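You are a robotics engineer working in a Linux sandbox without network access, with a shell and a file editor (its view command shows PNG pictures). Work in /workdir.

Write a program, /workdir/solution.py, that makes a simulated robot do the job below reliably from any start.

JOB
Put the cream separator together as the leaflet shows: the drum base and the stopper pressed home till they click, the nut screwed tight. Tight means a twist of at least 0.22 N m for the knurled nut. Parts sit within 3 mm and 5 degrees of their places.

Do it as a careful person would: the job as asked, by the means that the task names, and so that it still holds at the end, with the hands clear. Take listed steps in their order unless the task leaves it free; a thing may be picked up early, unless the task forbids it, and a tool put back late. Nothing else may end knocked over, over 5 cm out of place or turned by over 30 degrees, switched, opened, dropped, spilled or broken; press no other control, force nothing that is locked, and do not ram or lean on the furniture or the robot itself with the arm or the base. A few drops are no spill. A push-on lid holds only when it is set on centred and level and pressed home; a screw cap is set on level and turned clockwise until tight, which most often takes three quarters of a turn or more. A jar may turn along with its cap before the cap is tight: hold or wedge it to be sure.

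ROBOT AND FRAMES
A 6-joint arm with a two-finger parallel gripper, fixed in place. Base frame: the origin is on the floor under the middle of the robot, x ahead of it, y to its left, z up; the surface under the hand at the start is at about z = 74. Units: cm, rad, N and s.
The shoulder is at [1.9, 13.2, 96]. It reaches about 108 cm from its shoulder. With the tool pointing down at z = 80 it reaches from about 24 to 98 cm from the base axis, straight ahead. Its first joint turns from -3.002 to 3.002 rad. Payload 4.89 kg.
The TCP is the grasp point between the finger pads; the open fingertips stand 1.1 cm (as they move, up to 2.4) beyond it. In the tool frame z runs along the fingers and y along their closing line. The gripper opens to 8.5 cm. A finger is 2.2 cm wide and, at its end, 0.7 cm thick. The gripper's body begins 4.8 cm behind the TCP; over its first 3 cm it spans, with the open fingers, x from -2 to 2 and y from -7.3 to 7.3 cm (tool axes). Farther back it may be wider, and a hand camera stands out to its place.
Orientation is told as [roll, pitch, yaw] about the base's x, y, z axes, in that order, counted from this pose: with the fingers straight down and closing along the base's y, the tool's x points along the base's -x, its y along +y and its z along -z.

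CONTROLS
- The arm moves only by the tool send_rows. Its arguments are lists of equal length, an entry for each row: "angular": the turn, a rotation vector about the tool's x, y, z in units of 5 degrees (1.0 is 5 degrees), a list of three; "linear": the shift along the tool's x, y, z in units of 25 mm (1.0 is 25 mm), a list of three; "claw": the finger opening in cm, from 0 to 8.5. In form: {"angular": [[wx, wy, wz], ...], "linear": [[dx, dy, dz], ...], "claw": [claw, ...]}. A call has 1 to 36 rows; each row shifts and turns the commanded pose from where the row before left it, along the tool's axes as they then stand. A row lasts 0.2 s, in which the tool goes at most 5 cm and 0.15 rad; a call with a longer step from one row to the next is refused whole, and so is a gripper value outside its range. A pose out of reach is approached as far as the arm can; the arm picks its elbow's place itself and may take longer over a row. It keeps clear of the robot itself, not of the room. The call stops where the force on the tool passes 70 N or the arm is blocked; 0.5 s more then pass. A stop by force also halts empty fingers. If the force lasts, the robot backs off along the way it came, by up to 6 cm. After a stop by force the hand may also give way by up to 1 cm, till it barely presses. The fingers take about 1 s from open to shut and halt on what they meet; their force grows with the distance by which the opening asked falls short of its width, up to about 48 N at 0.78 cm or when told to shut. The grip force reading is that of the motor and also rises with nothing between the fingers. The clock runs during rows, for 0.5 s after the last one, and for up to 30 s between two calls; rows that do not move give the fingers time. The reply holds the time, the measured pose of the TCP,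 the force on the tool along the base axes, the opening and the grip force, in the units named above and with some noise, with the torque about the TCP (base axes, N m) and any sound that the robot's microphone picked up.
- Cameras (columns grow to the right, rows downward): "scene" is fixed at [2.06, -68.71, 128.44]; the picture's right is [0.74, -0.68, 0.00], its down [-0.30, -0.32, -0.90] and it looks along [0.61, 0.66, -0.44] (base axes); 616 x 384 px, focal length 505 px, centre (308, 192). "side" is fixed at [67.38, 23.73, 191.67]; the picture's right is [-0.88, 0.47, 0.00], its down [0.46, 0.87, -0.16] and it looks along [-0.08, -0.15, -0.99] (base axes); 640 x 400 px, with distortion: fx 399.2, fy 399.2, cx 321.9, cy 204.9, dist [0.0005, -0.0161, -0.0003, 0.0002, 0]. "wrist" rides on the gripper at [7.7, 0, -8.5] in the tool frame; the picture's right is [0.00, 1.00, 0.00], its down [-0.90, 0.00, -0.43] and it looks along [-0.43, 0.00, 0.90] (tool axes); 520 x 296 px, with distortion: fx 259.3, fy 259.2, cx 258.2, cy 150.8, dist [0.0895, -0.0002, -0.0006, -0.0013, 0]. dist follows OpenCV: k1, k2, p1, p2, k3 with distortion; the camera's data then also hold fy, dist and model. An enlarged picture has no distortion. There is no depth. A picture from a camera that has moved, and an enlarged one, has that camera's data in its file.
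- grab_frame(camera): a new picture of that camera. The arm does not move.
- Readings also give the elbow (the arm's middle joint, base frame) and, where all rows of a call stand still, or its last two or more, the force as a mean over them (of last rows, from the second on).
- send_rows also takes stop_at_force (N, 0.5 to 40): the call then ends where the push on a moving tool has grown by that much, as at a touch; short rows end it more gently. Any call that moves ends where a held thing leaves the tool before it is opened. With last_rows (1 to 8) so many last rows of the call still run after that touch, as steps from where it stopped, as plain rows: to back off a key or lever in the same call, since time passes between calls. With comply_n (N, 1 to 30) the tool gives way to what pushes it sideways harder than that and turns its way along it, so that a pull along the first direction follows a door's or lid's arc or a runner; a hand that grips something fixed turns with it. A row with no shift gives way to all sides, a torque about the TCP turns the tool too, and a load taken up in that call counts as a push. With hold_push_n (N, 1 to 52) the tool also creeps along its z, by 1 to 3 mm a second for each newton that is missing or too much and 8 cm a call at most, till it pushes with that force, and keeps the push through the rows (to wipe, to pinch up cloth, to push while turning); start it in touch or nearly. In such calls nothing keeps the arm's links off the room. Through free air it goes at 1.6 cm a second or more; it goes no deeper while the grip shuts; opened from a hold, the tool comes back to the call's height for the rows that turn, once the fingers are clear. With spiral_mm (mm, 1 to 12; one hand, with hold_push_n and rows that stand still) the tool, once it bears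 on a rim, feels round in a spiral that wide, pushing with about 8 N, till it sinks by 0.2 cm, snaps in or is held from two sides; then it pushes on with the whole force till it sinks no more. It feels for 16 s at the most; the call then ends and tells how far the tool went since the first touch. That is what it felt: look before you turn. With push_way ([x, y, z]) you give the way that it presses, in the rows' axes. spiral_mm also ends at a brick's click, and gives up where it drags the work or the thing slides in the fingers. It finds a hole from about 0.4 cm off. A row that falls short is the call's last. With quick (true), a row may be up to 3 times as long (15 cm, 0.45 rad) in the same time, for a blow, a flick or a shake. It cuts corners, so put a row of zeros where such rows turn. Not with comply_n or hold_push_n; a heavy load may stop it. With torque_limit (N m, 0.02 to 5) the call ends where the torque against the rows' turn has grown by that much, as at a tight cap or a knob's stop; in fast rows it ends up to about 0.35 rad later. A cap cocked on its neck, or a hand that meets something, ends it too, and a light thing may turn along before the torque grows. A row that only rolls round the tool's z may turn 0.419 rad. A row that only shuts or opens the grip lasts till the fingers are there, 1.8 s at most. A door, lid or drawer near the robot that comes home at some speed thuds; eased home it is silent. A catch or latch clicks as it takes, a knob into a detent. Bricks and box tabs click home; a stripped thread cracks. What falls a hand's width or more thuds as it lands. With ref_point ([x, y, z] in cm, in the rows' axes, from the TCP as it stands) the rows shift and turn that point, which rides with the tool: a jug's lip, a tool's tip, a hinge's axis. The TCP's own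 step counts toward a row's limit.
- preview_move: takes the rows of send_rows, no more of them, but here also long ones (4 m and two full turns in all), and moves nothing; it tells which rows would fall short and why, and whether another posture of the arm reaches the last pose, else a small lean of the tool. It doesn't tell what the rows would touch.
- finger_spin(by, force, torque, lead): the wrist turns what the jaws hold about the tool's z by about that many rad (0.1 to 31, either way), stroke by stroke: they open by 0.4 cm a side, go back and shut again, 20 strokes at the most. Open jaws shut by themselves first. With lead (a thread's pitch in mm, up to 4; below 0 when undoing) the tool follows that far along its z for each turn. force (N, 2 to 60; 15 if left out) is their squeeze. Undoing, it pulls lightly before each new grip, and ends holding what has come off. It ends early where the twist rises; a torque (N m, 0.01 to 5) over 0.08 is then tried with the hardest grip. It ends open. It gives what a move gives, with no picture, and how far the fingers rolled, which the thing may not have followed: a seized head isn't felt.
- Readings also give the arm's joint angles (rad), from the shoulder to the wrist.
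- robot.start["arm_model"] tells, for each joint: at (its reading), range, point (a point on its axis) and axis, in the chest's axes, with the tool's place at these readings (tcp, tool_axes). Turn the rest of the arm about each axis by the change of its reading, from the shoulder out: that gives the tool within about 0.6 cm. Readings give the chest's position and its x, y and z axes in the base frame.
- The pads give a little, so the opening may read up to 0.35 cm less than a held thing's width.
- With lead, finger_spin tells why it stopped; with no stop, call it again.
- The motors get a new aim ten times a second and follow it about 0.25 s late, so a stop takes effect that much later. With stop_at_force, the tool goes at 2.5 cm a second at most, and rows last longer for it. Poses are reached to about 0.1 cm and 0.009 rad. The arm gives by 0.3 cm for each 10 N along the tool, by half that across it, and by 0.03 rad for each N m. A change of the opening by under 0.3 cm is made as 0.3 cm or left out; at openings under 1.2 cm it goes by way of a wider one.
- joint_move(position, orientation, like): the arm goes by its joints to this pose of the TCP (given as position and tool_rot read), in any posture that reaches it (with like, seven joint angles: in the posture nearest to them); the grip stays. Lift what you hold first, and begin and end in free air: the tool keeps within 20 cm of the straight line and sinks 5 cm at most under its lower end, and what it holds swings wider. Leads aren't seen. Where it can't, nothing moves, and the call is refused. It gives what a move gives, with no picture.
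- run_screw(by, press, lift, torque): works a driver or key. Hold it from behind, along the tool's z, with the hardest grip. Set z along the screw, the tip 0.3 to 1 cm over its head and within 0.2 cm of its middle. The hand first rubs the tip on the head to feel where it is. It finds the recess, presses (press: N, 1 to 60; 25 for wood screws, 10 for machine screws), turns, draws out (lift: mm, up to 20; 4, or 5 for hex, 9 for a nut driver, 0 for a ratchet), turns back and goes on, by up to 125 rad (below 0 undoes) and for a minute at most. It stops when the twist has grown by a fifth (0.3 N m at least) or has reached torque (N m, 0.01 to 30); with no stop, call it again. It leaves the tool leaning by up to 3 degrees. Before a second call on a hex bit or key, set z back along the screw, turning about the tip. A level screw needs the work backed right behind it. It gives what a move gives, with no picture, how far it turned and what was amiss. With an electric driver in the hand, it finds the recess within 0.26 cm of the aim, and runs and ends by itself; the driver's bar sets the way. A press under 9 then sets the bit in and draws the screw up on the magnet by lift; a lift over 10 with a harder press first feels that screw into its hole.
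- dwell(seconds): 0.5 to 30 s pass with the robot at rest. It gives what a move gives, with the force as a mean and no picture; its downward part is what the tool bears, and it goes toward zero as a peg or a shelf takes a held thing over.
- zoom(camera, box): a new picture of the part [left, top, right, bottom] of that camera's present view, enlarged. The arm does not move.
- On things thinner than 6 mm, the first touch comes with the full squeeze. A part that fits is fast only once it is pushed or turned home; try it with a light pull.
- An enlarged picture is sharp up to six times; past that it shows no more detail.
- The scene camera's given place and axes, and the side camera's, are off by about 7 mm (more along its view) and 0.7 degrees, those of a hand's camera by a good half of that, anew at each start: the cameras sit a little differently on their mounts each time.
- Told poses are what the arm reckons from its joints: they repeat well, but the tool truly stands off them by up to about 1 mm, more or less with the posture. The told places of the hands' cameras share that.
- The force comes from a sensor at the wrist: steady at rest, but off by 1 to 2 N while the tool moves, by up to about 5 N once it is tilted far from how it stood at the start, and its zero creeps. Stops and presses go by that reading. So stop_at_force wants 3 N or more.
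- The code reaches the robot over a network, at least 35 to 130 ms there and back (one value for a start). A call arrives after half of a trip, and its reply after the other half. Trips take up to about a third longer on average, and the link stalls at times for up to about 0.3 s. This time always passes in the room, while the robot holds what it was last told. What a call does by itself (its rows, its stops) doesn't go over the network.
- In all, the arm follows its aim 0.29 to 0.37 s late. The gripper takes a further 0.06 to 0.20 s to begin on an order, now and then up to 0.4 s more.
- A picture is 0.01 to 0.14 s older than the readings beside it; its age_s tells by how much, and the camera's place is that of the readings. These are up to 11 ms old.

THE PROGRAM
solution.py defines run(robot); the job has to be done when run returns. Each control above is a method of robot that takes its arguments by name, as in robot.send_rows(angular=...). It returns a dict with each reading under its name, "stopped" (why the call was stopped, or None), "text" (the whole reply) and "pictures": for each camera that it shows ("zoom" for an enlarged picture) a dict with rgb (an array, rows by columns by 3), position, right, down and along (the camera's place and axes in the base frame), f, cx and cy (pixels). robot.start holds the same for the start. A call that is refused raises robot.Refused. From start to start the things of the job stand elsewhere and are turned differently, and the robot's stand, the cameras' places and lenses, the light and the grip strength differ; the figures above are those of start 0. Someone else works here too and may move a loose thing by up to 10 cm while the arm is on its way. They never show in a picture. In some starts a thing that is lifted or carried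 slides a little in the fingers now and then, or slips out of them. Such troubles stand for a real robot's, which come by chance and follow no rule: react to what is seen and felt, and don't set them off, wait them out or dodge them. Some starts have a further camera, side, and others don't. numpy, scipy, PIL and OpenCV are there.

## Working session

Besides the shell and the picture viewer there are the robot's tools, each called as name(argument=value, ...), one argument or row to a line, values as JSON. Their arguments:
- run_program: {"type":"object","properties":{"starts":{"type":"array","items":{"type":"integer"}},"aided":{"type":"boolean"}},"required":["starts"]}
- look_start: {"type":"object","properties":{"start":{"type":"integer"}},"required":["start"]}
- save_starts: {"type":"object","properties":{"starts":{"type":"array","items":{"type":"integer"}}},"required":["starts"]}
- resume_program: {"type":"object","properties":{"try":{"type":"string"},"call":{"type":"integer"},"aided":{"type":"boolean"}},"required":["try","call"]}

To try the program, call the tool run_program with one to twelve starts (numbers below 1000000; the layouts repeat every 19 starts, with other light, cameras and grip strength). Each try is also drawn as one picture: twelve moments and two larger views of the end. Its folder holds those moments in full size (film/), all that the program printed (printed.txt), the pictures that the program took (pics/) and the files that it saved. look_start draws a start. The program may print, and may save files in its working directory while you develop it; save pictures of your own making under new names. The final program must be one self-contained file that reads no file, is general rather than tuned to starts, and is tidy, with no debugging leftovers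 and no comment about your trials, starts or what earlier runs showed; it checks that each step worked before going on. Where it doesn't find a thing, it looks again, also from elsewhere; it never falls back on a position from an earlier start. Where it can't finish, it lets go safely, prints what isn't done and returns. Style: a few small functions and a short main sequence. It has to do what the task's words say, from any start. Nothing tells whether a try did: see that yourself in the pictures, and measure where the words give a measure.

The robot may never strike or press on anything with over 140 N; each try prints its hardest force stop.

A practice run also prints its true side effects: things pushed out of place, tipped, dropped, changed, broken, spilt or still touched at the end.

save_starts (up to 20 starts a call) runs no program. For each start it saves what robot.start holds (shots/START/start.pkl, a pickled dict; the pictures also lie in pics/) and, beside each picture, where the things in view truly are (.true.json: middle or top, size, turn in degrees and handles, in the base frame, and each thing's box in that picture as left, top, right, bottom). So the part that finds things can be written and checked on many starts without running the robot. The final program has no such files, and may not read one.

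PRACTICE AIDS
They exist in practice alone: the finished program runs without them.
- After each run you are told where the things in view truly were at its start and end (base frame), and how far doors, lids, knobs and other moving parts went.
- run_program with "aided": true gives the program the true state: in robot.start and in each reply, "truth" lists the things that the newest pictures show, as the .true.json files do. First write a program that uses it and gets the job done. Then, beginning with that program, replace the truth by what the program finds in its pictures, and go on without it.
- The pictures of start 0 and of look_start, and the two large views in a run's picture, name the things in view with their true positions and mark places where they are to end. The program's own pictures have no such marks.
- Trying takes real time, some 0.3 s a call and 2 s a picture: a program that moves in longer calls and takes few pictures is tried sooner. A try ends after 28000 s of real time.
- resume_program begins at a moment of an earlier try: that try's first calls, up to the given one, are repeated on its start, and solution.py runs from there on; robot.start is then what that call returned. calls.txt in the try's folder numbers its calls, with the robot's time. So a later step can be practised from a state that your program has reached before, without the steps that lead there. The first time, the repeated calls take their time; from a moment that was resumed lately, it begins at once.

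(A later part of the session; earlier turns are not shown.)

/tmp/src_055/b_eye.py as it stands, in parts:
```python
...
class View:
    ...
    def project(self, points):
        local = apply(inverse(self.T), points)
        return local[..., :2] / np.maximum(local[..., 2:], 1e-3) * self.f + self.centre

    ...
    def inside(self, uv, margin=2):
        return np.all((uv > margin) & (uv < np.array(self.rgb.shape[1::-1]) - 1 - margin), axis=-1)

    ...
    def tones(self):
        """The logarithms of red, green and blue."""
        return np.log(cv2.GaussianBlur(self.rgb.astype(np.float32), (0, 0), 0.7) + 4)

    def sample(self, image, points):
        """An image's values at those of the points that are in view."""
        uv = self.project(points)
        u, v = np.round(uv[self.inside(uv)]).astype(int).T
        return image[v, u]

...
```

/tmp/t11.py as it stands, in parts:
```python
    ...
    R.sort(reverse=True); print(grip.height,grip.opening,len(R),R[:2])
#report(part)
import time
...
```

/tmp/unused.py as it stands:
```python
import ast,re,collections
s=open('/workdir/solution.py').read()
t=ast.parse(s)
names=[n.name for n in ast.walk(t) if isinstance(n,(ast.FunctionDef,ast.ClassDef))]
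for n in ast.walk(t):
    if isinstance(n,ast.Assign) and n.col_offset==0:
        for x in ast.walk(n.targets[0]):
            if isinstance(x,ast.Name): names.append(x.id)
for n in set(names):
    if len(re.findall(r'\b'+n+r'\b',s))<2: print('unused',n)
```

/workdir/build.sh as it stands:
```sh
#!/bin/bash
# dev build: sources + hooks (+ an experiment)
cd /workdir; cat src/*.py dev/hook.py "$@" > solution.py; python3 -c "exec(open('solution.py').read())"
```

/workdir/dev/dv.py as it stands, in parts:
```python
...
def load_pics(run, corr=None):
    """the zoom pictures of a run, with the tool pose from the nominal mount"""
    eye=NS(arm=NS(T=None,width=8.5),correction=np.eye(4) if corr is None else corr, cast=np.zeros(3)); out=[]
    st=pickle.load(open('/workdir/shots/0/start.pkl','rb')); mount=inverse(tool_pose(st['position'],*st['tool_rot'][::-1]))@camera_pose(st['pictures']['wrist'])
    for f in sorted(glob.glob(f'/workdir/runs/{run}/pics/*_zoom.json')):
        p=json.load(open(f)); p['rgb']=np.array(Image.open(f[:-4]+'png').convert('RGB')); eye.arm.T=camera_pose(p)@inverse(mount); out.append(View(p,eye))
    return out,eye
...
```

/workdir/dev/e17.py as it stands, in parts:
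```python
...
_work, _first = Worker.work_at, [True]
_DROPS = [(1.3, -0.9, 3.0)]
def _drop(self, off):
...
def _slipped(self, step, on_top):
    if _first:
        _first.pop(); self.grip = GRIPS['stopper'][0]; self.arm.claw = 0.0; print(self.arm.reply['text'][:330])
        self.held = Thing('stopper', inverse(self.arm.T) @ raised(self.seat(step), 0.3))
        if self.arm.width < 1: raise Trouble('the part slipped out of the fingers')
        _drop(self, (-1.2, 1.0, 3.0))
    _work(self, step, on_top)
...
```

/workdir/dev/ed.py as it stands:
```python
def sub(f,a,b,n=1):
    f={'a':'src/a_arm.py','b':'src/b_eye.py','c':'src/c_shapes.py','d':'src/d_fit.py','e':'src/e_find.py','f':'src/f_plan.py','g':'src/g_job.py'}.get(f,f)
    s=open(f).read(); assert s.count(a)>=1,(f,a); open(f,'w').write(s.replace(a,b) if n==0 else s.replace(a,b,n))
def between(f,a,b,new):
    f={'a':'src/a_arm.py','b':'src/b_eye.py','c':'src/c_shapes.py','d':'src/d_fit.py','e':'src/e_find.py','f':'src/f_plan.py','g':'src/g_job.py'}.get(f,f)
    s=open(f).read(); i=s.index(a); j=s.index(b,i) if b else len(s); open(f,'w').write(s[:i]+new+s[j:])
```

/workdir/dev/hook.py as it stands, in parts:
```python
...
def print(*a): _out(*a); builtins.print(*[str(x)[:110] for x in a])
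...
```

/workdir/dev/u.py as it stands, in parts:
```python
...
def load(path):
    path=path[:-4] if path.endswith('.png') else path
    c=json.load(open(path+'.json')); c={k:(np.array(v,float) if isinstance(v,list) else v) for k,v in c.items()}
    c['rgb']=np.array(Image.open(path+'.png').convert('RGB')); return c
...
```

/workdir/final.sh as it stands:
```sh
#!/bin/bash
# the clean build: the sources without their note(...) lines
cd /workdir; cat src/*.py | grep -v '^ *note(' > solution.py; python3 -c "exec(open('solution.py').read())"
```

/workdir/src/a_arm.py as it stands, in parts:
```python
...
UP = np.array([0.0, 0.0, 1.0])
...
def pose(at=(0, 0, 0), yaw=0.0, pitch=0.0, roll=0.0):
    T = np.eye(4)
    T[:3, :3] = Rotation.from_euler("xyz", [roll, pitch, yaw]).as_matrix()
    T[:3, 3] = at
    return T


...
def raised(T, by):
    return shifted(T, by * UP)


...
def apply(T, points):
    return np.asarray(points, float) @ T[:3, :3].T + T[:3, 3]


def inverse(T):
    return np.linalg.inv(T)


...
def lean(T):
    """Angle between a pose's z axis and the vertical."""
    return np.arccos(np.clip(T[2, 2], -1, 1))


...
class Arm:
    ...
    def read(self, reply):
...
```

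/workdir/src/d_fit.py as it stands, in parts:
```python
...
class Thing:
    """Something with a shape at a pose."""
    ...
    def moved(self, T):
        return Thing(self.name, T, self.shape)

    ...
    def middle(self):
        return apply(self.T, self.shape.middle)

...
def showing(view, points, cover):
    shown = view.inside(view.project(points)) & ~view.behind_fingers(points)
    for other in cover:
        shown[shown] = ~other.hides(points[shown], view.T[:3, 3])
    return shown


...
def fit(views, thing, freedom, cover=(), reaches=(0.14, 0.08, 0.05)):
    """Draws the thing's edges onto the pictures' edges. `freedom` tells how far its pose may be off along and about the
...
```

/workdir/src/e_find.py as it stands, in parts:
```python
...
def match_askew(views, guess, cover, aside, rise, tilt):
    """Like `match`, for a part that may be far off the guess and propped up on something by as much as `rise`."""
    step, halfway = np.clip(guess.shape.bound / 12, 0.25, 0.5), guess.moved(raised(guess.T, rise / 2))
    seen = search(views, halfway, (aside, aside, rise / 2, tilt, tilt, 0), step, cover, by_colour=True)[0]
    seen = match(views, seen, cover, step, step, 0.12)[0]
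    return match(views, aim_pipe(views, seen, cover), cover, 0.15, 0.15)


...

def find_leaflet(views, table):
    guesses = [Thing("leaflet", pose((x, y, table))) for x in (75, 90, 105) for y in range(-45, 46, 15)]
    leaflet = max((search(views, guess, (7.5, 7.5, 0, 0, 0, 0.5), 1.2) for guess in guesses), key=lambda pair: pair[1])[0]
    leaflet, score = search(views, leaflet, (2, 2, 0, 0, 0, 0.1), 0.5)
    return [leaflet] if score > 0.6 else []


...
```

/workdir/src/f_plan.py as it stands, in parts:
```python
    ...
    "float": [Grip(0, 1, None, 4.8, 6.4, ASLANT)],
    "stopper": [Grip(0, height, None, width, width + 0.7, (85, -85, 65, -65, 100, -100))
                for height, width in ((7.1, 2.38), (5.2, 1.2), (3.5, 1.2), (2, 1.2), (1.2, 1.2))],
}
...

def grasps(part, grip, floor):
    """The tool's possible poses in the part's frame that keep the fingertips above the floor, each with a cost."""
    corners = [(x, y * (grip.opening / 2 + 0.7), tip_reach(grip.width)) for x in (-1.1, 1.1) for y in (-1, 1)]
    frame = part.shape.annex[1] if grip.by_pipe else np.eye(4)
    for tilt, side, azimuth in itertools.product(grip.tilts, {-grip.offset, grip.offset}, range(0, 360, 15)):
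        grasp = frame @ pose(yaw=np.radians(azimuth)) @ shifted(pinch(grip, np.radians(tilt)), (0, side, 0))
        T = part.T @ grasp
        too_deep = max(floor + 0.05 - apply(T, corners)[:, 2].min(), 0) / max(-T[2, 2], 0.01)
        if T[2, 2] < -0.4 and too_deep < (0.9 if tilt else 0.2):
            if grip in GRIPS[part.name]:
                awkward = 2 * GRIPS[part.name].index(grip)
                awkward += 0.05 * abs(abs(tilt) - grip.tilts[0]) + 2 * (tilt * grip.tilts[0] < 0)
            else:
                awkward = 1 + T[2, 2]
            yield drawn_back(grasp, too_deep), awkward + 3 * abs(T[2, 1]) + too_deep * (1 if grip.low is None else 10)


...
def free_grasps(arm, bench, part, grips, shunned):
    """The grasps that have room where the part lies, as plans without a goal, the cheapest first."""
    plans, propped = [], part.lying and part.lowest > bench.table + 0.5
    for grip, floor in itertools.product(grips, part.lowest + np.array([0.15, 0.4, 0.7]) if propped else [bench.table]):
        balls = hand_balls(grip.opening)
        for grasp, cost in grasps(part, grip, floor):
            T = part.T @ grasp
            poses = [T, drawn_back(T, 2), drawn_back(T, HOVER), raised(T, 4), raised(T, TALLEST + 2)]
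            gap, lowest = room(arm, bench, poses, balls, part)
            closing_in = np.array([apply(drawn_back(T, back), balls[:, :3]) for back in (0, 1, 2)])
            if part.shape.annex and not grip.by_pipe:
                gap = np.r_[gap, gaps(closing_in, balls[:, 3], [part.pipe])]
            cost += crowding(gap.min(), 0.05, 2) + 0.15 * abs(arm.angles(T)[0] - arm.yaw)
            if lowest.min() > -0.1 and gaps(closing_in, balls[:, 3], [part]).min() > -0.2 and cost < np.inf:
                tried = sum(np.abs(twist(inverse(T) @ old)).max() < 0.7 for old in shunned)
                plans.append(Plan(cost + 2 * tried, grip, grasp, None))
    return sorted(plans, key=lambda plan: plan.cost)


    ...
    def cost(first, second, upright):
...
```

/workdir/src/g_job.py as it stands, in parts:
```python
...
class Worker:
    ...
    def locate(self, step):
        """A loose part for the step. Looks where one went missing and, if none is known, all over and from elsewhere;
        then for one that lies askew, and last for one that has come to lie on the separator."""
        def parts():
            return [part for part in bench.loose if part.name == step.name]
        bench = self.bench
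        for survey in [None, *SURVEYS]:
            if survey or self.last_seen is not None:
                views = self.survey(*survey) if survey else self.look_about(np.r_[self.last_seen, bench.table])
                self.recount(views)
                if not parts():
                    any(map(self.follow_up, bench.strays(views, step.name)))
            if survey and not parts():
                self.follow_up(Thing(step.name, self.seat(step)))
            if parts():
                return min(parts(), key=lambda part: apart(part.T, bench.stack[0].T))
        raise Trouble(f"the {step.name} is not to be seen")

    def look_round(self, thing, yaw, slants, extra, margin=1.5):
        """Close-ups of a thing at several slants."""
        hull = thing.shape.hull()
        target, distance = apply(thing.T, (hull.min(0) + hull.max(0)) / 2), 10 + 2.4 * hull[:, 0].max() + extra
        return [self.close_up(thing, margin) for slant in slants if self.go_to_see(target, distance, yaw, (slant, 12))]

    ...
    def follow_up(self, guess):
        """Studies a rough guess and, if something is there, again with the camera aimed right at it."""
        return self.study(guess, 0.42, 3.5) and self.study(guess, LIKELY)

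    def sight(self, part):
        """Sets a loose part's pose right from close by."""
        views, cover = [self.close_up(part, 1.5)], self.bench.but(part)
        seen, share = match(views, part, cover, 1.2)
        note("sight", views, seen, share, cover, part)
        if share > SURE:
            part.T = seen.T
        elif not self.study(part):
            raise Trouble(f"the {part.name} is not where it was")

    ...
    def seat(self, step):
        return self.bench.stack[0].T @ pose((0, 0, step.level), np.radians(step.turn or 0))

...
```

View /workdir/runs/060_start132/film.png

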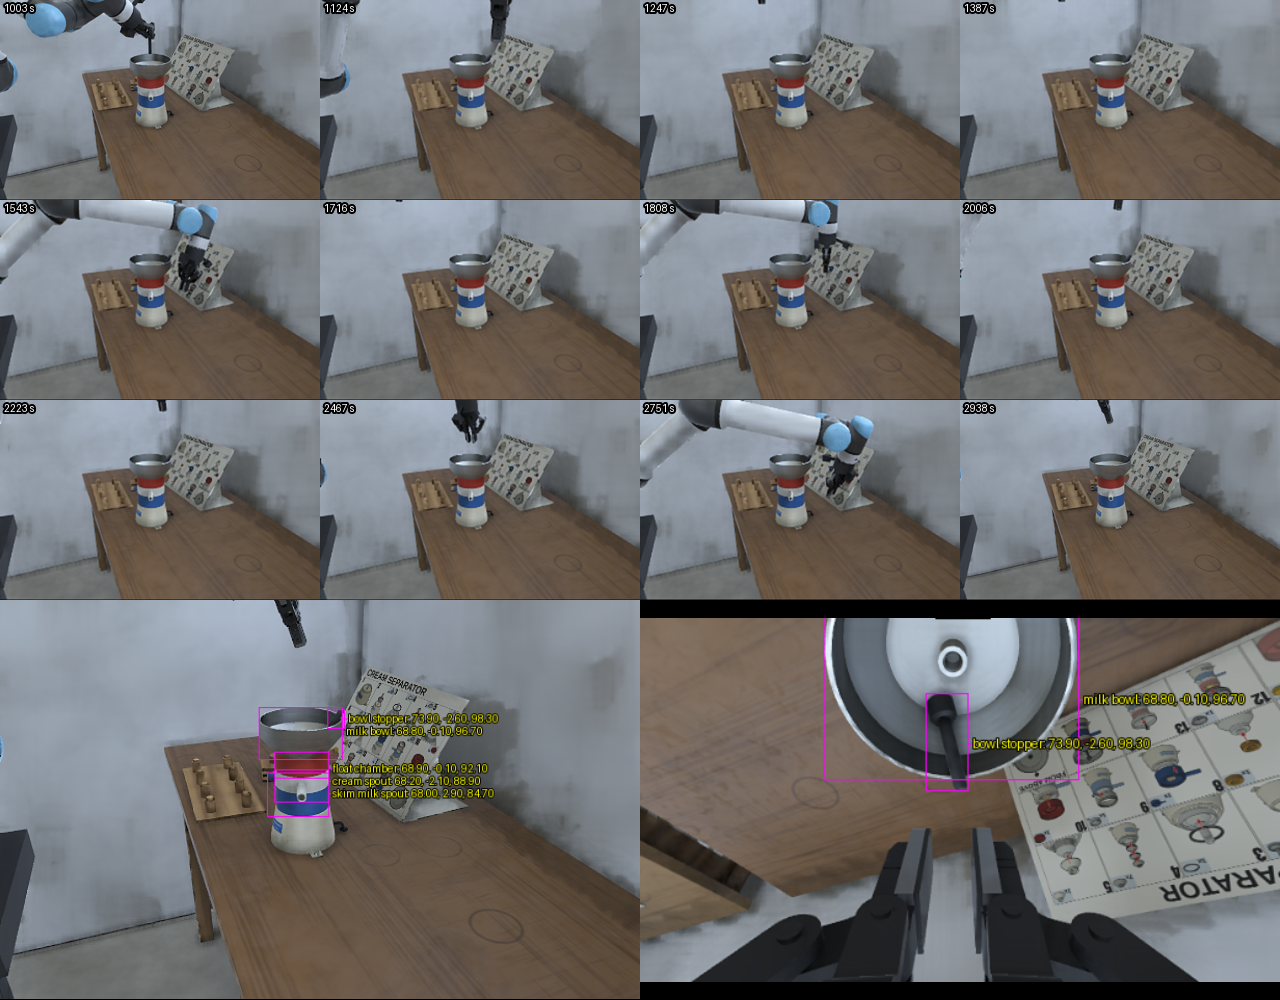

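```bash
cd /workdir && cat > /tmp/e.py <<'EOF'
exec(open('dev/ed.py').read())
sub('e','''def find_leaflet(''','''def stopper_in(bowl, views, cover):
    """The stopper, leaning any way, where the points in the bowl are darkest in all views that show them."""
    grid = apply(bowl.T, np.moveaxis(np.mgrid[-9:9:0.35, -9:9:0.35, 1.4:9:0.35], 0, -1))
    points, light = grid.reshape(-1, 3), np.full((len(views), grid[..., 0].size), np.inf)
    for row, view in zip(light, views):
        shown = showing(view, points, [bowl])
        row[shown] = view.sample(view.tones().mean(2), points[shown])
    light = np.sort(light, 0)[1:3].clip(None, 9)
    light = np.where(light[-1] < 9, light[-1], light[0] + 0.15).reshape(grid.shape[:3])
    patches = ndimage.label(light <= np.partition(light.ravel(), 450)[450], np.ones((3, 3, 3)))[0]
    rod = grid[patches == np.bincount(patches[patches > 0]).argmax()]
    axis = np.linalg.svd(rod - rod.mean(0), full_matrices=False)[2][0]
    poses = [pose(rod.mean(0), np.arctan2(y, x), np.arccos(z)) @ pose(-5.2 * UP) for x, y, z in (axis, -axis)]
    fits = [match_askew(views, Thing("stopper", raised(T, -1.5)), cover, 1.5, 3, 0.25) for T in poses]
    return max(fits, key=lambda pair: pair[1])[0]


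def find_leaflet(''')
EOF
python3 /tmp/e.py && ./build.sh && cat > /tmp/t13.py <<'EOF'
exec(open('dev/c8.py').read())
import time
cast=np.array([-0.0511,0,0.0197])
for run,truth in (('060_start132',(73.9,-2.6,98.3)),('059_start132',None),('058_start132',None)):
    log=pickle.load(open(f'runs/{run}/fits.pkl','rb')); views,eye=load_pics(run); eye.cast=cast
    n=0
    for k,(tag,name,T,vs,cover,share,corr) in enumerate(log):
        if len(vs)<3 or tag!='study': continue
        eye.correction=corr; cov=[Thing(*c) for c in cover]; bowl=[c for c in cov if c.name=='milk bowl'][0]
        V=[]
        for i,tool,wd in vs:
            v=views[i]; v.tool,v.width=tool,wd; V.append(v)
        if not all(v.inside(v.project(bowl.T[:3,3]+3*UP)) for v in V): continue
        if min(np.linalg.norm(v.T[:3,3]-bowl.middle) for v in V)>30: continue
        n+=1
        if n>6: break
        t=time.time(); s=stopper_in(bowl,V,cov); sh=fit(V,s,(.1,.1,.1,.02,.02,.02),cov)[1]
        print(run,[i for i,_,_ in vs],'old',round(share,2),Thing(name,T).middle.round(1),'new',round(sh,2),s.middle.round(1),s.T[:3,2].round(2),round(time.time()-t,1))
EOF
timeout 500 python3 /tmp/t13.py
```

```text
060_start132 [27, 28, 29] old 0.04 [83.4 10.3 78. ] new 0.29 [73.3 -2.6 97.8] [-0.18  0.08 -0.98] 1.9
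060_start132 [60, 61, 62] old 0.46 [92.1  2.8 74.9] new 0.37 [73.2 -2.5 98.2] [-0.09 -0.14 -0.99] 2.4
060_start132 [121, 122, 123] old 0.2 [86.7  6.9 74.3] new 0.41 [72.8 -2.4 96. ] [ 0.52 -0.11 -0.85] 1.7
060_start132 [124, 125, 126] old 0.29 [72.8  0.5 95.5] new 0.38 [72.8 -2.7 93.3] [-0.36  0.03  0.93] 1.9
060_start132 [216, 217, 218] old 0.1 [84.4 11.6 77.9] new 0.48 [74.  -2.4 96.2] [-0.09  0.08 -0.99] 1.7
060_start132 [309, 310, 311] old 0.08 [83.5  9.7 77.7] new 0.34 [73.4 -2.6 97.8] [-0.24  0.06 -0.97] 1.9
059_start132 [34, 35, 36] old 0.56 [69.8 -1.8 95.3] new 0.55 [69.8 -1.8 95.2] [0.39 0.91 0.12] 2.1
059_start132 [37, 38, 39] old 0.58 [69.8 -1.7 95.4] new 0.57 [69.8 -1.7 95.4] [0.4  0.91 0.1 ] 1.9
059_start132 [41, 42, 43] old 0.72 [69.8 -1.8 95.3] new 0.64 [69.9 -1.6 94.9] [0.39 0.89 0.23] 1.8
059_start132 [81, 82, 83] old 0.35 [67.8  2.8 95.9] new 0.31 [77.8  1.1 97.3] [-0.67  0.35  0.66] 1.5
059_start132 [113, 114, 115] old 0.36 [67.5  2.9 95.4] new 0.55 [67.6  3.  95.3] [-0.92 -0.37  0.11] 1.7
059_start132 [134, 135, 136] old 0.14 [67.3  0.6 95.1] new 0.49 [69.   3.5 95.1] [ 0.9   0.37 -0.24] 2.0
058_start132 [25, 26, 27] old 0.57 [66.9  0.8 95.4] new 0.24 [75.   1.5 99.5] [ 0.67 -0.31 -0.68] 1.8
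058_start132 [29, 30, 31] old 0.66 [66.9  0.8 95.3] new 0.67 [66.9  0.8 95.3] [-0.54 -0.84  0.11] 1.8
058_start132 [64, 65, 66] old 0.54 [67.2  1.2 95.4] new 0.51 [67.3  1.2 95.1] [-0.55 -0.82  0.18] 1.6
```

```bash
cd /workdir && cat > /tmp/t14.py <<'EOF'
exec(open('dev/c8.py').read())
cast=np.array([-0.0511,0,0.0197]); tiles=[]
for run,sets in (('060_start132',[(27,28,29),(124,125,126)]),('059_start132',[(81,82,83)]),('058_start132',[(25,26,27)])):
    log=pickle.load(open(f'runs/{run}/fits.pkl','rb')); views,eye=load_pics(run); eye.cast=cast
    for tag,name,T,vs,cover,share,corr in log:
        if tuple(i for i,_,_ in vs) in sets and tag=='study':
            tiles.append(np.hstack([cv2.resize(views[i].rgb,(420,240)) for i,_,_ in vs]))
Image.fromarray(np.vstack(tiles)).save('pics/a.png')
EOF
python3 /tmp/t14.py; cat runs/060_start132/calls.txt | sed -n 400,416p | cut -c1-120
```

```text
400 1001.9 s send_rows
401 1003.2 s send_rows
402 1007.6 s send_rows
403 1007.6 s grab_frame
404 1009.4 s send_rows
405 1010.9 s send_rows
406 1012.2 s send_rows
407 1014.3 s dwell
408 1015.6 s send_rows
409 1017.1 s send_rows
410 1018.3 s dwell
411 1019.8 s send_rows
412 1023.8 s send_rows
413 1023.8 s zoom
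414 1026.8 s send_rows
415 1026.9 s zoom
416 1033.8 s send_rows
```

View /workdir/pics/a.png

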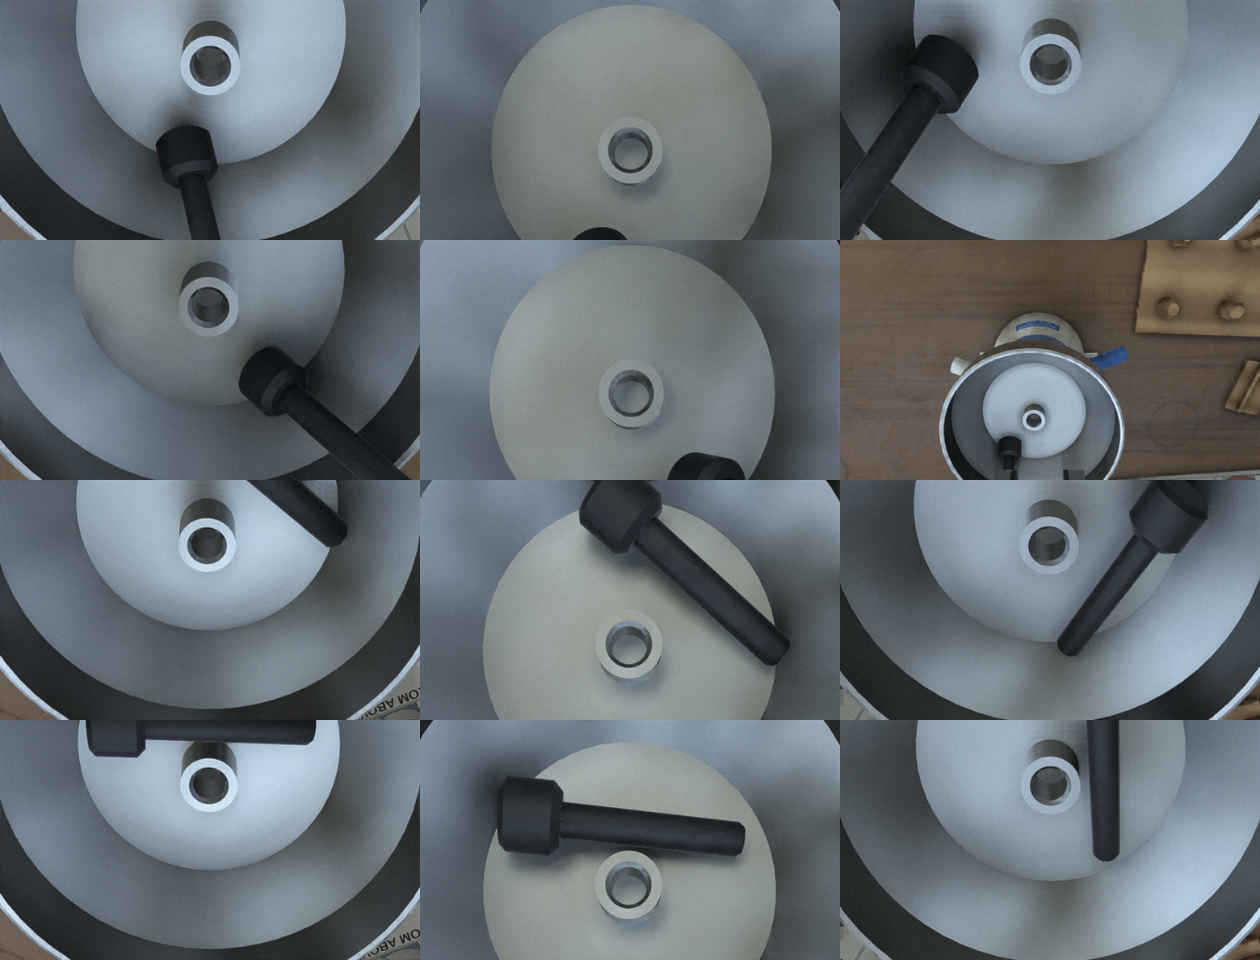

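```bash
cd /workdir && cat > /tmp/e.py <<'EOF'
exec(open('dev/ed.py').read())
sub('e','''    points, light = grid.reshape(-1, 3), np.full((len(views), grid[..., 0].size), np.inf)
    for row, view in zip(light, views):
        shown = showing(view, points, [bowl])
        row[shown] = view.sample(view.tones().mean(2), points[shown])
    light = np.sort(light, 0)[1:3].clip(None, 9)
    light = np.where(light[-1] < 9, light[-1], light[0] + 0.15).reshape(grid.shape[:3])
''','''    points = grid.reshape(-1, 3)
    light, hidden = np.full(len(points), 2.0), np.zeros(len(points))
    for view in views:
        shown = showing(view, points, [bowl])
        light[shown] = np.maximum(light[shown], view.sample(view.tones().mean(2), points[shown]))
        hidden += ~shown
    light = (light + 0.3 * hidden ** 2).reshape(grid.shape[:3])
''')
sub('g','''            if survey and not parts():
                self.follow_up(Thing(step.name, self.seat(step)))
''','''            if step.name == "stopper" and not parts():
                self.search_bowl()
            elif survey and not parts():
                self.follow_up(Thing(step.name, self.seat(step)))
''')
sub('g','''    def sight(self, part):
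''','''    def search_bowl(self):
        bowl, yaw = self.bench.stack[-1], self.arm.yaw
        views = [view for turn in (0, 1.4) for view in self.look_round(bowl, yaw - np.copysign(turn, yaw), (25, -12), 0)]
        self.follow_up(stopper_in(bowl, views, self.bench.things))

    def sight(self, part):
''')
EOF
python3 /tmp/e.py && python3 - <<'EOF'
s=open('/workdir/dev/e17.py').read()
s=s.replace("_DROPS = [(1.3, -0.9, 3.0)]","_DROPS = [(1.3, -0.9, 3.0), (-0.3, 1.4, 3.0)]\nSURVEYS[:] = []")
s=s.replace("        if self.arm.width < 1: raise","        if self.arm.width < 1: self.held = self.held.moved(inverse(self.arm.T) @ self.seat(step)); raise")
open('/workdir/dev/e18.py','w').write(s)
EOF
./build.sh dev/e18.py; grep -n "def locate" -A20 src/g_job.py
```

```text
124:    def locate(self, step):
125-        """A loose part for the step. Looks where one went missing and, if none is known, all over and from elsewhere;
126-        then for one that lies askew, and last for one that has come to lie on the separator."""
127-        def parts():
128-            return [part for part in bench.loose if part.name == step.name]
129-        bench = self.bench
130-        for survey in [None, *SURVEYS]:
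131-            if survey or self.last_seen is not None:
132-                views = self.survey(*survey) if survey else self.look_about(np.r_[self.last_seen, bench.table])
133-                self.recount(views)
134-                if not parts():
135-                    any(map(self.follow_up, bench.strays(views, step.name)))
136-            if step.name == "stopper" and not parts():
137-                self.search_bowl()
138-            elif survey and not parts():
139-                self.follow_up(Thing(step.name, self.seat(step)))
140-            if parts():
141-                return min(parts(), key=lambda part: apart(part.T, bench.stack[0].T))
142-        raise Trouble(f"the {step.name} is not to be seen")
143-
144-    def look_round(self, thing, yaw, slants, extra, margin=1.5):
```

resume_program(
  try="060_start132",
  call=409,
)

```text
start 132: the program ran to its end; ended at 1261 s after 97 calls; force stops 0; side effects: none; picture: runs/061_start132/film.png
truly, at the start (base frame, cm): sealing ring middle [73.5, 34.4, 75.9], turned -103.0 degrees; cone disc middle [53.6, 43.5, 77.1], turned -92.0 degrees; cone disc middle [53.3, 35.0, 77.1], turned -92.0 degrees; cone disc middle [53.0, 26.5, 77.1], turned -92.0 degrees; cone disc middle [52.7, 18.0, 77.1], turned -92.0 degrees; cone disc middle [62.1, 43.2, 77.1], turned -92.0 degrees; cone disc middle [61.8, 34.7, 77.1], turned -92.0 degrees; cone disc middle [61.5, 26.2, 77.1], turned -92.0 degrees; top disc middle [61.2, 17.7, 77.5], turned -92.0 degrees; drum hood middle [57.8, 6.8, 77.0], turned -98.0 degrees; skim milk spout middle [59.8, -15.1, 76.9], turned -81.0 degrees; cream spout middle [56.7, -34.4, 76.1], turned 14.0 degrees; float chamber middle [74.4, -15.6, 75.9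], turned -80.0 degrees; yellow float middle [91.8, -13.6, 74.8], turned -41.0 degrees; milk bowl middle [78.6, -36.5, 77.5], turned -115.0 degrees; drum base middle [81.2, 8.8, 77.9], turned -39.0 degrees
truly, at the end (base frame, cm): skim milk spout middle [68.0, 2.9, 84.7], turned 109.0 degrees; cream spout middle [68.2, -2.1, 88.9], turned -110.0 degrees; float chamber middle [68.9, -0.1, 92.1], turned -79.0 degrees; milk bowl middle [68.8, -0.1, 96.7], turned -114.0 degrees; bowl stopper middle [73.9, -2.6, 98.3], turned 158.0 degrees
t: 1017.1
position: [66.41, 0.09, 107.92]
tool_rot: [-0.005, 0.969, -2.532]
force: [-1.0, -0.4, 0.4]
mean forc
Going over it again, as the part slipped out of the fingers.
Going over it again, as there is no room to take the stopper.
Going over it again, as there is no room to take the stopper.
Going over it again, as there is no room to take the stopper.
Stopped, as there is no room to take the stopper. Not put on: stopper.
```

```bash
cd /workdir; sed -n 12,40p runs/061_start132/notes.txt | cut -c1-150; sed 's/059_start132/061_start132/; s/^#report(part)/report(part)/' /tmp/t11.py | sed '/^import time/,$d' > /tmp/t15.py; python3 /tmp/t15.py | sed 's/np.float64//g' | cut -c1-250
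```

```text
joints allow a turn about the tool's z of: 
   trouble [t1017 F[-1.0, -0.4, 0.4] w0.00  ]
Going over it again, as the part slipped out of the fingers.
#2 inspect stopper 0.19 d [-0.34, 0.0, 0.85] rot [21.6, 17.8, 0.6]
#4 inspect stopper 0.17 d [-0.37, 0.48, -0.03] rot [7.1, 6.8, 0.0]
#7 study stopper 0.23 d [-5.4, -0.21, 0.31] rot [-56.7, 74.9, 55.3]
#9 study stopper 0.24 d [1.97, 6.65, 1.53] rot [-59.3, -74.3, 129.9]
#12 study stopper 0.04 d [0.07, -0.07, -0.36] rot [3.6, -9.2, 0.0]
#15 study stopper 0.62 d [0.1, -0.0, -0.21] rot [-0.2, 1.9, -0.0]
#18 study stopper 0.58 d [0.01, -0.02, 0.25] rot [0.6, -0.5, 0.0]
   trouble [t1171 F[0.9, -0.3, 0.1] w1.48  ]
Going over it again, as there is no room to take the stopper.
#20 inspect stopper 0.25 d [0.99, -0.98, -0.46] rot [1.4, 13.0, 0.2]
#22 inspect stopper 0.30 d [2.73, -2.79, 0.1] rot [-8.7, -8.1, -0.3]
   trouble [t1204 F[0.7, 0.4, 0.2] w1.48  ]
Going over it again, as there is no room to take the stopper.
#24 inspect stopper 0.30 d [-0.43, 0.04, 1.6] rot [6.0, 11.6, 0.0]
#26 inspect stopper 0.19 d [-0.0, 0.34, 0.1] rot [11.5, -5.6, 0.1]
   trouble [t1231 F[0.6, 0.5, -0.1] w1.48  ]
Going over it again, as there is no room to take the stopper.
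#28 inspect stopper 0.21 d [-0.28, -0.26, 0.01] rot [-4.9, -2.6, 0.1]
#30 inspect stopper 0.21 d [-0.03, 0.28, 0.22] rot [10.6, -5.3, -0.0]
   trouble [t1259 F[0.5, 0.8, 0.2] w1.48  ]
Stopped, as there is no room to take the stopper. Not put on: stopper.
study 0.62 [73.78 -2.62 98.24] axis [-0.57 -0.   -0.82] lowest 94.25
study 0.58 [73.82 -2.6  98.47] axis [-0.57  0.01 -0.82] lowest 94.46
float [ 6.888e+01 -1.000e-02  9.160e+01]
milk bowl [ 6.888e+01 -1.000e-02  9.327e+01]
penetration 0.025
7 3.7 16 [((-0.55), [-0.55, 1.15, 3.0, 1.29, 3.0], [8.0, 0.0, -10.0, 2.6], (-0.85), (-0.14)), ((-0.77), [-0.77, 0.43, 2.43, 2.06, 3.0], [8.0, 0.0, -10.0, 2.6], (-0.79), (-0.28))]
7.1 3.08 12 [((-0.48), [-0.48, 0.55, 1.81, 0.75, 3.0], [5.0, 0.0, -11.0, 2.0], (-0.68), (-0.14)), ((-1.13), [-1.13, -1.0, 0.11, 0.72, 3.0], [0.4, 4.5, -4.4, 1.7], (-0.68), (-0.15))]
5.2 1.9 28 [((-0.8), [-0.8, -0.64, 0.48, -0.74, 3.0], [0.0, -4.5, -6.9, 2.3], (-0.49), (0.0)), ((-0.85), [-0.73, -0.85, -0.06, 0.01, 3.0], [0.7, -2.6, -2.4, 1.3], (-0.42), (0.49))]
3.5 1.9 28 [((-0.27), [-0.27, 0.55, 2.38, 1.51, 3.0], [0.8, 1.3, 2.1, 0.4], (-0.68), (-0.15)), ((-0.46), [-0.46, 0.55, 2.38, 1.51, 3.0], [8.0, 0.0, -10.0, 2.6], (-0.68), (0.15))]
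2 1.9 28 [((-0.4), [-0.4, 1.01, 3.0, 2.72, 3.0], [8.0, 0.0, -10.0, 2.6], (-0.68), (-0.14)), ((-0.45), [-0.45, 1.13, 3.0, 2.75, 3.0], [0.0, -1.3, 2.1, 0.4], (-0.7), (0.0))]
1.2 1.9 28 [((-0.23), [-0.23, 1.57, 3.0, 3.0, 3.0], [0.0, 1.3, 2.1, 0.4], (-0.68), (-0.14)), ((-0.38), [-0.38, 1.25, 3.0, 3.0, 3.0], [0.8, -1.3, 2.1, 0.4], (-0.7), (0.0))]
```

```bash
cd /workdir && cat > /tmp/e.py <<'EOF'
exec(open('dev/ed.py').read())
sub('f','''def grasps(part, grip, floor):
    """The tool's possible poses in the part's frame that keep the fingertips above the floor, each with a cost."""''','''def grasps(part, grip, floor, shallow):
    """The tool's possible poses in the part's frame, each with a cost. They stop short of the full depth by `shallow`,
    or by what keeps the fingertips above the floor."""''')
sub('f','''        too_deep = max(floor + 0.05 - apply(T, corners)[:, 2].min(), 0) / max(-T[2, 2], 0.01)
''','''        too_deep = max((floor + 0.05 - apply(T, corners)[:, 2].min()) / max(-T[2, 2], 0.01), shallow)
''')
sub('f','''    plans, propped = [], part.lying and part.lowest > bench.table + 0.5
    for grip, floor in itertools.product(grips, part.lowest + np.array([0.15, 0.4, 0.7]) if propped else [bench.table]):
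''','''    plans, propped = [], lean(part.T) > 0.6 and part.lowest > bench.table + 0.5
    for grip, shallow in itertools.product(grips, (0, 0.3, 0.55) if propped else [0]):
''')
sub('f','''grasps(part, grip, floor):
            T = part.T @ grasp''','''grasps(part, grip, part.lowest + 0.15 if propped else bench.table, shallow):
            T = part.T @ grasp''')
sub('f','''(85, -85, 65, -65, 100, -100))
                for height, width in ((7.1, 2.38), (5.2, 1.2), (3.5, 1.2), (2, 1.2), (1.2, 1.2))],''','''(85, -85, 65, -65, 100, -100, 115, -115))
                for height, width in ((7.1, 2.38), (5.2, 1.2), (3.5, 1.2), (2, 1.2), (1, 1.2))],''')
EOF
python3 /tmp/e.py && ./build.sh && sed 's/059_start132/061_start132/' /tmp/t11.py | sed '/^H=b.stack/,$d' > /tmp/t15.py && python3 /tmp/t15.py | tail -1; python3 /tmp/t11.py | tail -13 | sed 's/np.float64//g' | cut -c1-120
```

```text
(np.float64(8.6), 5.2, False, 'tip z', np.float64(97.06), 'tilt', np.float64(-0.86)) 1.9434292316436768
((11.2), 7.1, False, 'tip z', (95.31), 'tilt', (-0.93)) 0.9704253673553467
1.75 -0.6 [((10.4), 2, False, 'tip z', (95.01), 'tilt', (-0.94)), ((10.4), 2, False, 'tip z', (95.01), 'tilt', (-0.94)),
1.75 0 [((10.0), 7.1, False, 'tip z', (95.21), 'tilt', (-0.96)), ((10.0), 7.1, False, 'tip z', (95.21), 'tilt', (-0.96))
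1.75 0.6 [((10.2), 7.1, False, 'tip z', (95.21), 'tilt', (-0.96)), ((10.2), 7.1, False, 'tip z', (95.21), 'tilt', (-0.96
2.2 -0.6 [((10.4), 7.1, False, 'tip z', (95.2), 'tilt', (-1.0)), ((10.4), 7.1, False, 'tip z', (95.2), 'tilt', (-1.0)), 
2.2 0 [((10.6), 7.1, False, 'tip z', (95.21), 'tilt', (-0.97)), ((10.6), 7.1, False, 'tip z', (95.21), 'tilt', (-0.97)),
2.2 0.6 [((10.8), 7.1, False, 'tip z', (95.47), 'tilt', (-0.93)), ((10.8), 7.1, False, 'tip z', (95.47), 'tilt', (-0.93)
2.6 -0.6 [((11.1), 2, False, 'tip z', (95.08), 'tilt', (-0.97)), ((11.1), 2, False, 'tip z', (95.08), 'tilt', (-0.97)), 
2.6 0 [((10.7), 7.1, False, 'tip z', (95.21), 'tilt', (-0.97)), ((10.7), 7.1, False, 'tip z', (95.21), 'tilt', (-0.97)),
2.6 0.6 [((10.8), 7.1, False, 'tip z', (95.47), 'tilt', (-0.93)), ((10.8), 7.1, False, 'tip z', (95.47), 'tilt', (-0.93)
3.0 -0.6 [((10.9), 7.1, False, 'tip z', (95.2), 'tilt', (-0.97)), ((10.9), 7.1, False, 'tip z', (95.2), 'tilt', (-0.97))
3.0 0 [((10.8), 7.1, False, 'tip z', (95.47), 'tilt', (-0.93)), ((10.8), 7.1, False, 'tip z', (95.47), 'tilt', (-0.93)),
3.0 0.6 [((11.3), 7.1, False, 'tip z', (95.47), 'tilt', (-0.93)), ((11.4), 7.1, False, 'tip z', (95.47), 'tilt', (-0.93)
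```

```bash
cd /workdir && ./build.sh dev/e18.py
```

```text
(no output)
```

resume_program(
  try="060_start132",
  call=409,
)

```text
start 132: the program ran to its end; ended at 1825 s after 304 calls; force stops 0; side effects: none; picture: runs/062_start132/film.png
truly, at the start (base frame, cm): sealing ring middle [73.5, 34.4, 75.9], turned -103.0 degrees; cone disc middle [53.6, 43.5, 77.1], turned -92.0 degrees; cone disc middle [53.3, 35.0, 77.1], turned -92.0 degrees; cone disc middle [53.0, 26.5, 77.1], turned -92.0 degrees; cone disc middle [52.7, 18.0, 77.1], turned -92.0 degrees; cone disc middle [62.1, 43.2, 77.1], turned -92.0 degrees; cone disc middle [61.8, 34.7, 77.1], turned -92.0 degrees; cone disc middle [61.5, 26.2, 77.1], turned -92.0 degrees; top disc middle [61.2, 17.7, 77.5], turned -92.0 degrees; drum hood middle [57.8, 6.8, 77.0], turned -98.0 degrees; skim milk spout middle [59.8, -15.1, 76.9], turned -81.0 degrees; cream spout middle [56.7, -34.4, 76.1], turned 14.0 degrees; float chamber middle [74.4, -15.6, 75.9], turned -80.0 degrees; yellow float middle [91.8, -13.6, 74.8], turned -41.0 degrees; milk bowl middle [78.6, -36.5, 77.5], turned -115.0 degrees; drum base middle [81.2, 8.8, 77.9], turned -39.0 degrees
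truly, at the end (base frame, cm): skim milk spout middle [68.0, 2.9, 84.7], turned 109.0 degrees; cream spout middle [68.2, -2.1, 88.9], turned -109.0 degrees; float chamber middle [69.1, 0.1, 92.1], turned -78.0 degrees; milk bowl middle [69.0, 0.0, 96.7], turned -112.0 degrees; bowl stopper middle [69.0, 0.0, 98.5], turned 44.0 degrees
t: 1017.1
position: [66.41, 0.09, 107.92]
tool_rot: [-0.005, 0.969, -2.532]
force: [-1.0, -0.4, 0.4]
mean forc
Going over it again, as the part slipped out of the fingers.
Going over it again, as the stopper can only be set on from a better place.
DROP
Going over it again, as the part slipped out of the fingers.
Going over it again, as the stopper can only be set on from a better place.
DROP
Going over it again, as the part slipped out of the fingers.
Going over it again, as the stopper can only be set on from a better place.
The separator is put together.
```

```bash
cd /workdir && grep -v "inspect" runs/062_start132/notes.txt | sed -n 13,80p | cut -c1-130 && ./final.sh && python3 /tmp/unused.py; awk 'length>124' solution.py; grep -n "note(\|pickle\|open(\|truth" solution.py; wc -l solution.py; python3 -m pyflakes solution.py 2>/dev/null; cp solution.py /tmp/final_063.py; rm -rf /tmp/src_063; cp -r src /tmp/src_063; md5sum solution.py
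```

```text
   trouble [t1017 F[-1.0, -0.4, 0.4] w0.00  ]
Going over it again, as the part slipped out of the fingers.
#7 study stopper 0.29 d [-3.3, 0.66, 7.36] rot [-62.2, 140.2, 44.2]
#9 study stopper 0.24 d [3.32, 5.25, -0.34] rot [102.6, 20.4, -115.1]
#12 study stopper 0.02 d [0.3, 0.25, -0.49] rot [-5.3, -8.0, 0.0]
#15 study stopper 0.67 d [0.15, 0.01, -0.04] rot [-0.3, 1.8, -0.0]
#18 study stopper 0.62 d [-0.06, 0.01, -0.14] rot [0.3, 0.1, 0.0]
#19 sight stopper 0.60 d [0.25, -0.06, -0.01] rot [0.0, -0.0, -0.0]
#22 study stopper 0.58 d [0.01, -0.02, 0.18] rot [0.1, -0.6, -0.0]
#23 hold stopper 0.65 d [0.19, -0.03, -0.13] rot [0.4, -0.4, 0.0]
   trouble [t1204 F[0.8, -0.7, -0.1] w1.16  ]
Going over it again, as the stopper can only be set on from a better place.
#26 study stopper 0.65 d [0.13, -0.03, -0.17] rot [-14.9, -13.6, 1.5]
#27 sight stopper 0.84 d [0.07, -0.0, -0.02] rot [0.0, -0.0, -0.0]
#28 hold stopper 0.90 d [-0.18, 0.27, -0.01] rot [-0.0, 0.2, 2.4]
#29 hold stopper 0.90 d [0.16, -0.17, 0.03] rot [-1.1, -1.8, -0.0]
DROP
   trouble [t1285 F[0.8, -1.0, -0.4] w0.00  ]
Going over it again, as the part slipped out of the fingers.
#35 study stopper 0.30 d [-1.12, 6.83, 0.39] rot [91.9, -16.1, -60.9]
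#35 study stopper 0.00 d [0.0, 0.0, 0.0] rot [0.0, 0.0, 0.0]
#38 study stopper 0.04 d [-0.23, -1.12, -0.1] rot [-8.7, -4.8, 0.0]
#41 study stopper 0.72 d [0.04, -0.06, -0.13] rot [-14.8, -11.4, 1.8]
#44 study stopper 0.64 d [0.02, 0.01, 0.05] rot [0.2, -0.2, -0.2]
#45 sight stopper 0.72 d [-0.03, 0.03, -0.02] rot [-0.0, 0.0, 0.3]
#48 study stopper 0.68 d [-0.01, 0.0, -0.03] rot [4.2, 3.8, -0.4]
#49 hold stopper 0.82 d [0.08, 0.13, -0.19] rot [0.2, -0.2, 0.3]
   trouble [t1455 F[0.7, 0.4, -0.7] w2.36  ]
Going over it again, as the stopper can only be set on from a better place.
#52 study stopper 0.61 d [0.15, -0.01, -0.16] rot [-14.6, -13.8, 1.4]
#53 sight stopper 0.84 d [0.06, 0.01, -0.03] rot [0.0, -0.0, -0.0]
#54 hold stopper 0.87 d [-0.21, 0.24, 0.02] rot [0.1, -0.1, 2.7]
#55 hold stopper 0.94 d [0.11, -0.17, 0.02] rot [-0.8, -1.2, -0.0]
DROP
   trouble [t1529 F[1.3, -1.0, -0.2] w0.00  ]
Going over it again, as the part slipped out of the fingers.
#60 study stopper 0.28 d [-3.16, 1.36, 0.11] rot [-34.9, 73.8, 54.0]
#60 study stopper 0.00 d [0.0, 0.0, 0.0] rot [0.0, 0.0, 0.0]
#63 study stopper 0.53 d [3.33, 6.2, 1.48] rot [60.4, 80.0, -68.1]
#66 study stopper 0.58 d [-0.03, 0.06, -0.02] rot [-0.5, -0.5, 0.0]
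#69 study stopper 0.62 d [-0.02, 0.01, 0.02] rot [-0.3, -0.0, 0.0]
#70 sight stopper 0.54 d [-0.01, -0.01, -0.02] rot [0.0, 0.0, 0.0]
#73 study stopper 0.59 d [-0.0, 0.01, -0.05] rot [-0.1, -0.1, 0.0]
#74 hold stopper 0.56 d [0.02, -0.09, -0.17] rot [-0.4, 0.3, -0.0]
   trouble [t1690 F[-0.6, 2.2, -0.8] w1.16  ]
Going over it again, as the stopper can only be set on from a better place.
#77 study stopper 0.64 d [0.16, -0.05, -0.19] rot [-1.9, -0.3, -0.5]
#78 sight stopper 0.83 d [-0.01, 0.02, 0.0] rot [0.0, -0.0, 0.1]
#79 hold stopper 0.89 d [0.06, 0.06, 0.03] rot [0.5, -0.5, 0.2]
#80 hold stopper 0.88 d [-0.05, -0.07, 0.04] rot [-0.0, 0.1, 0.0]
   lowered 1.64 [t1767 F[0.4, 1.5, 0.1] w2.32 16: touch; the commanded pose now lies on the row' ]
   pressed 0.32 [t1769 F[0.1, 1.8, 9.7] w2.32  ]
   in hand 0.10 [t1771 F[-0.6, 1.7, 20.9] w2.32  ]
   click 15 0.02 [t1784 F[-0.1, 1.0, 14.1] w0.00  ]
   click 25 0.01 [t1786 F[-0.6, 0.6, 26.0] w0.00  ]
   click 35 -0.06 [t1788 F[-3.6, 2.1, 34.8] w0.00  ['heard: snap']]
The separator is put together.
unused run
1656 solution.py
86213dec0a4b1ef2bf07a9b092b2be7d  solution.py
```

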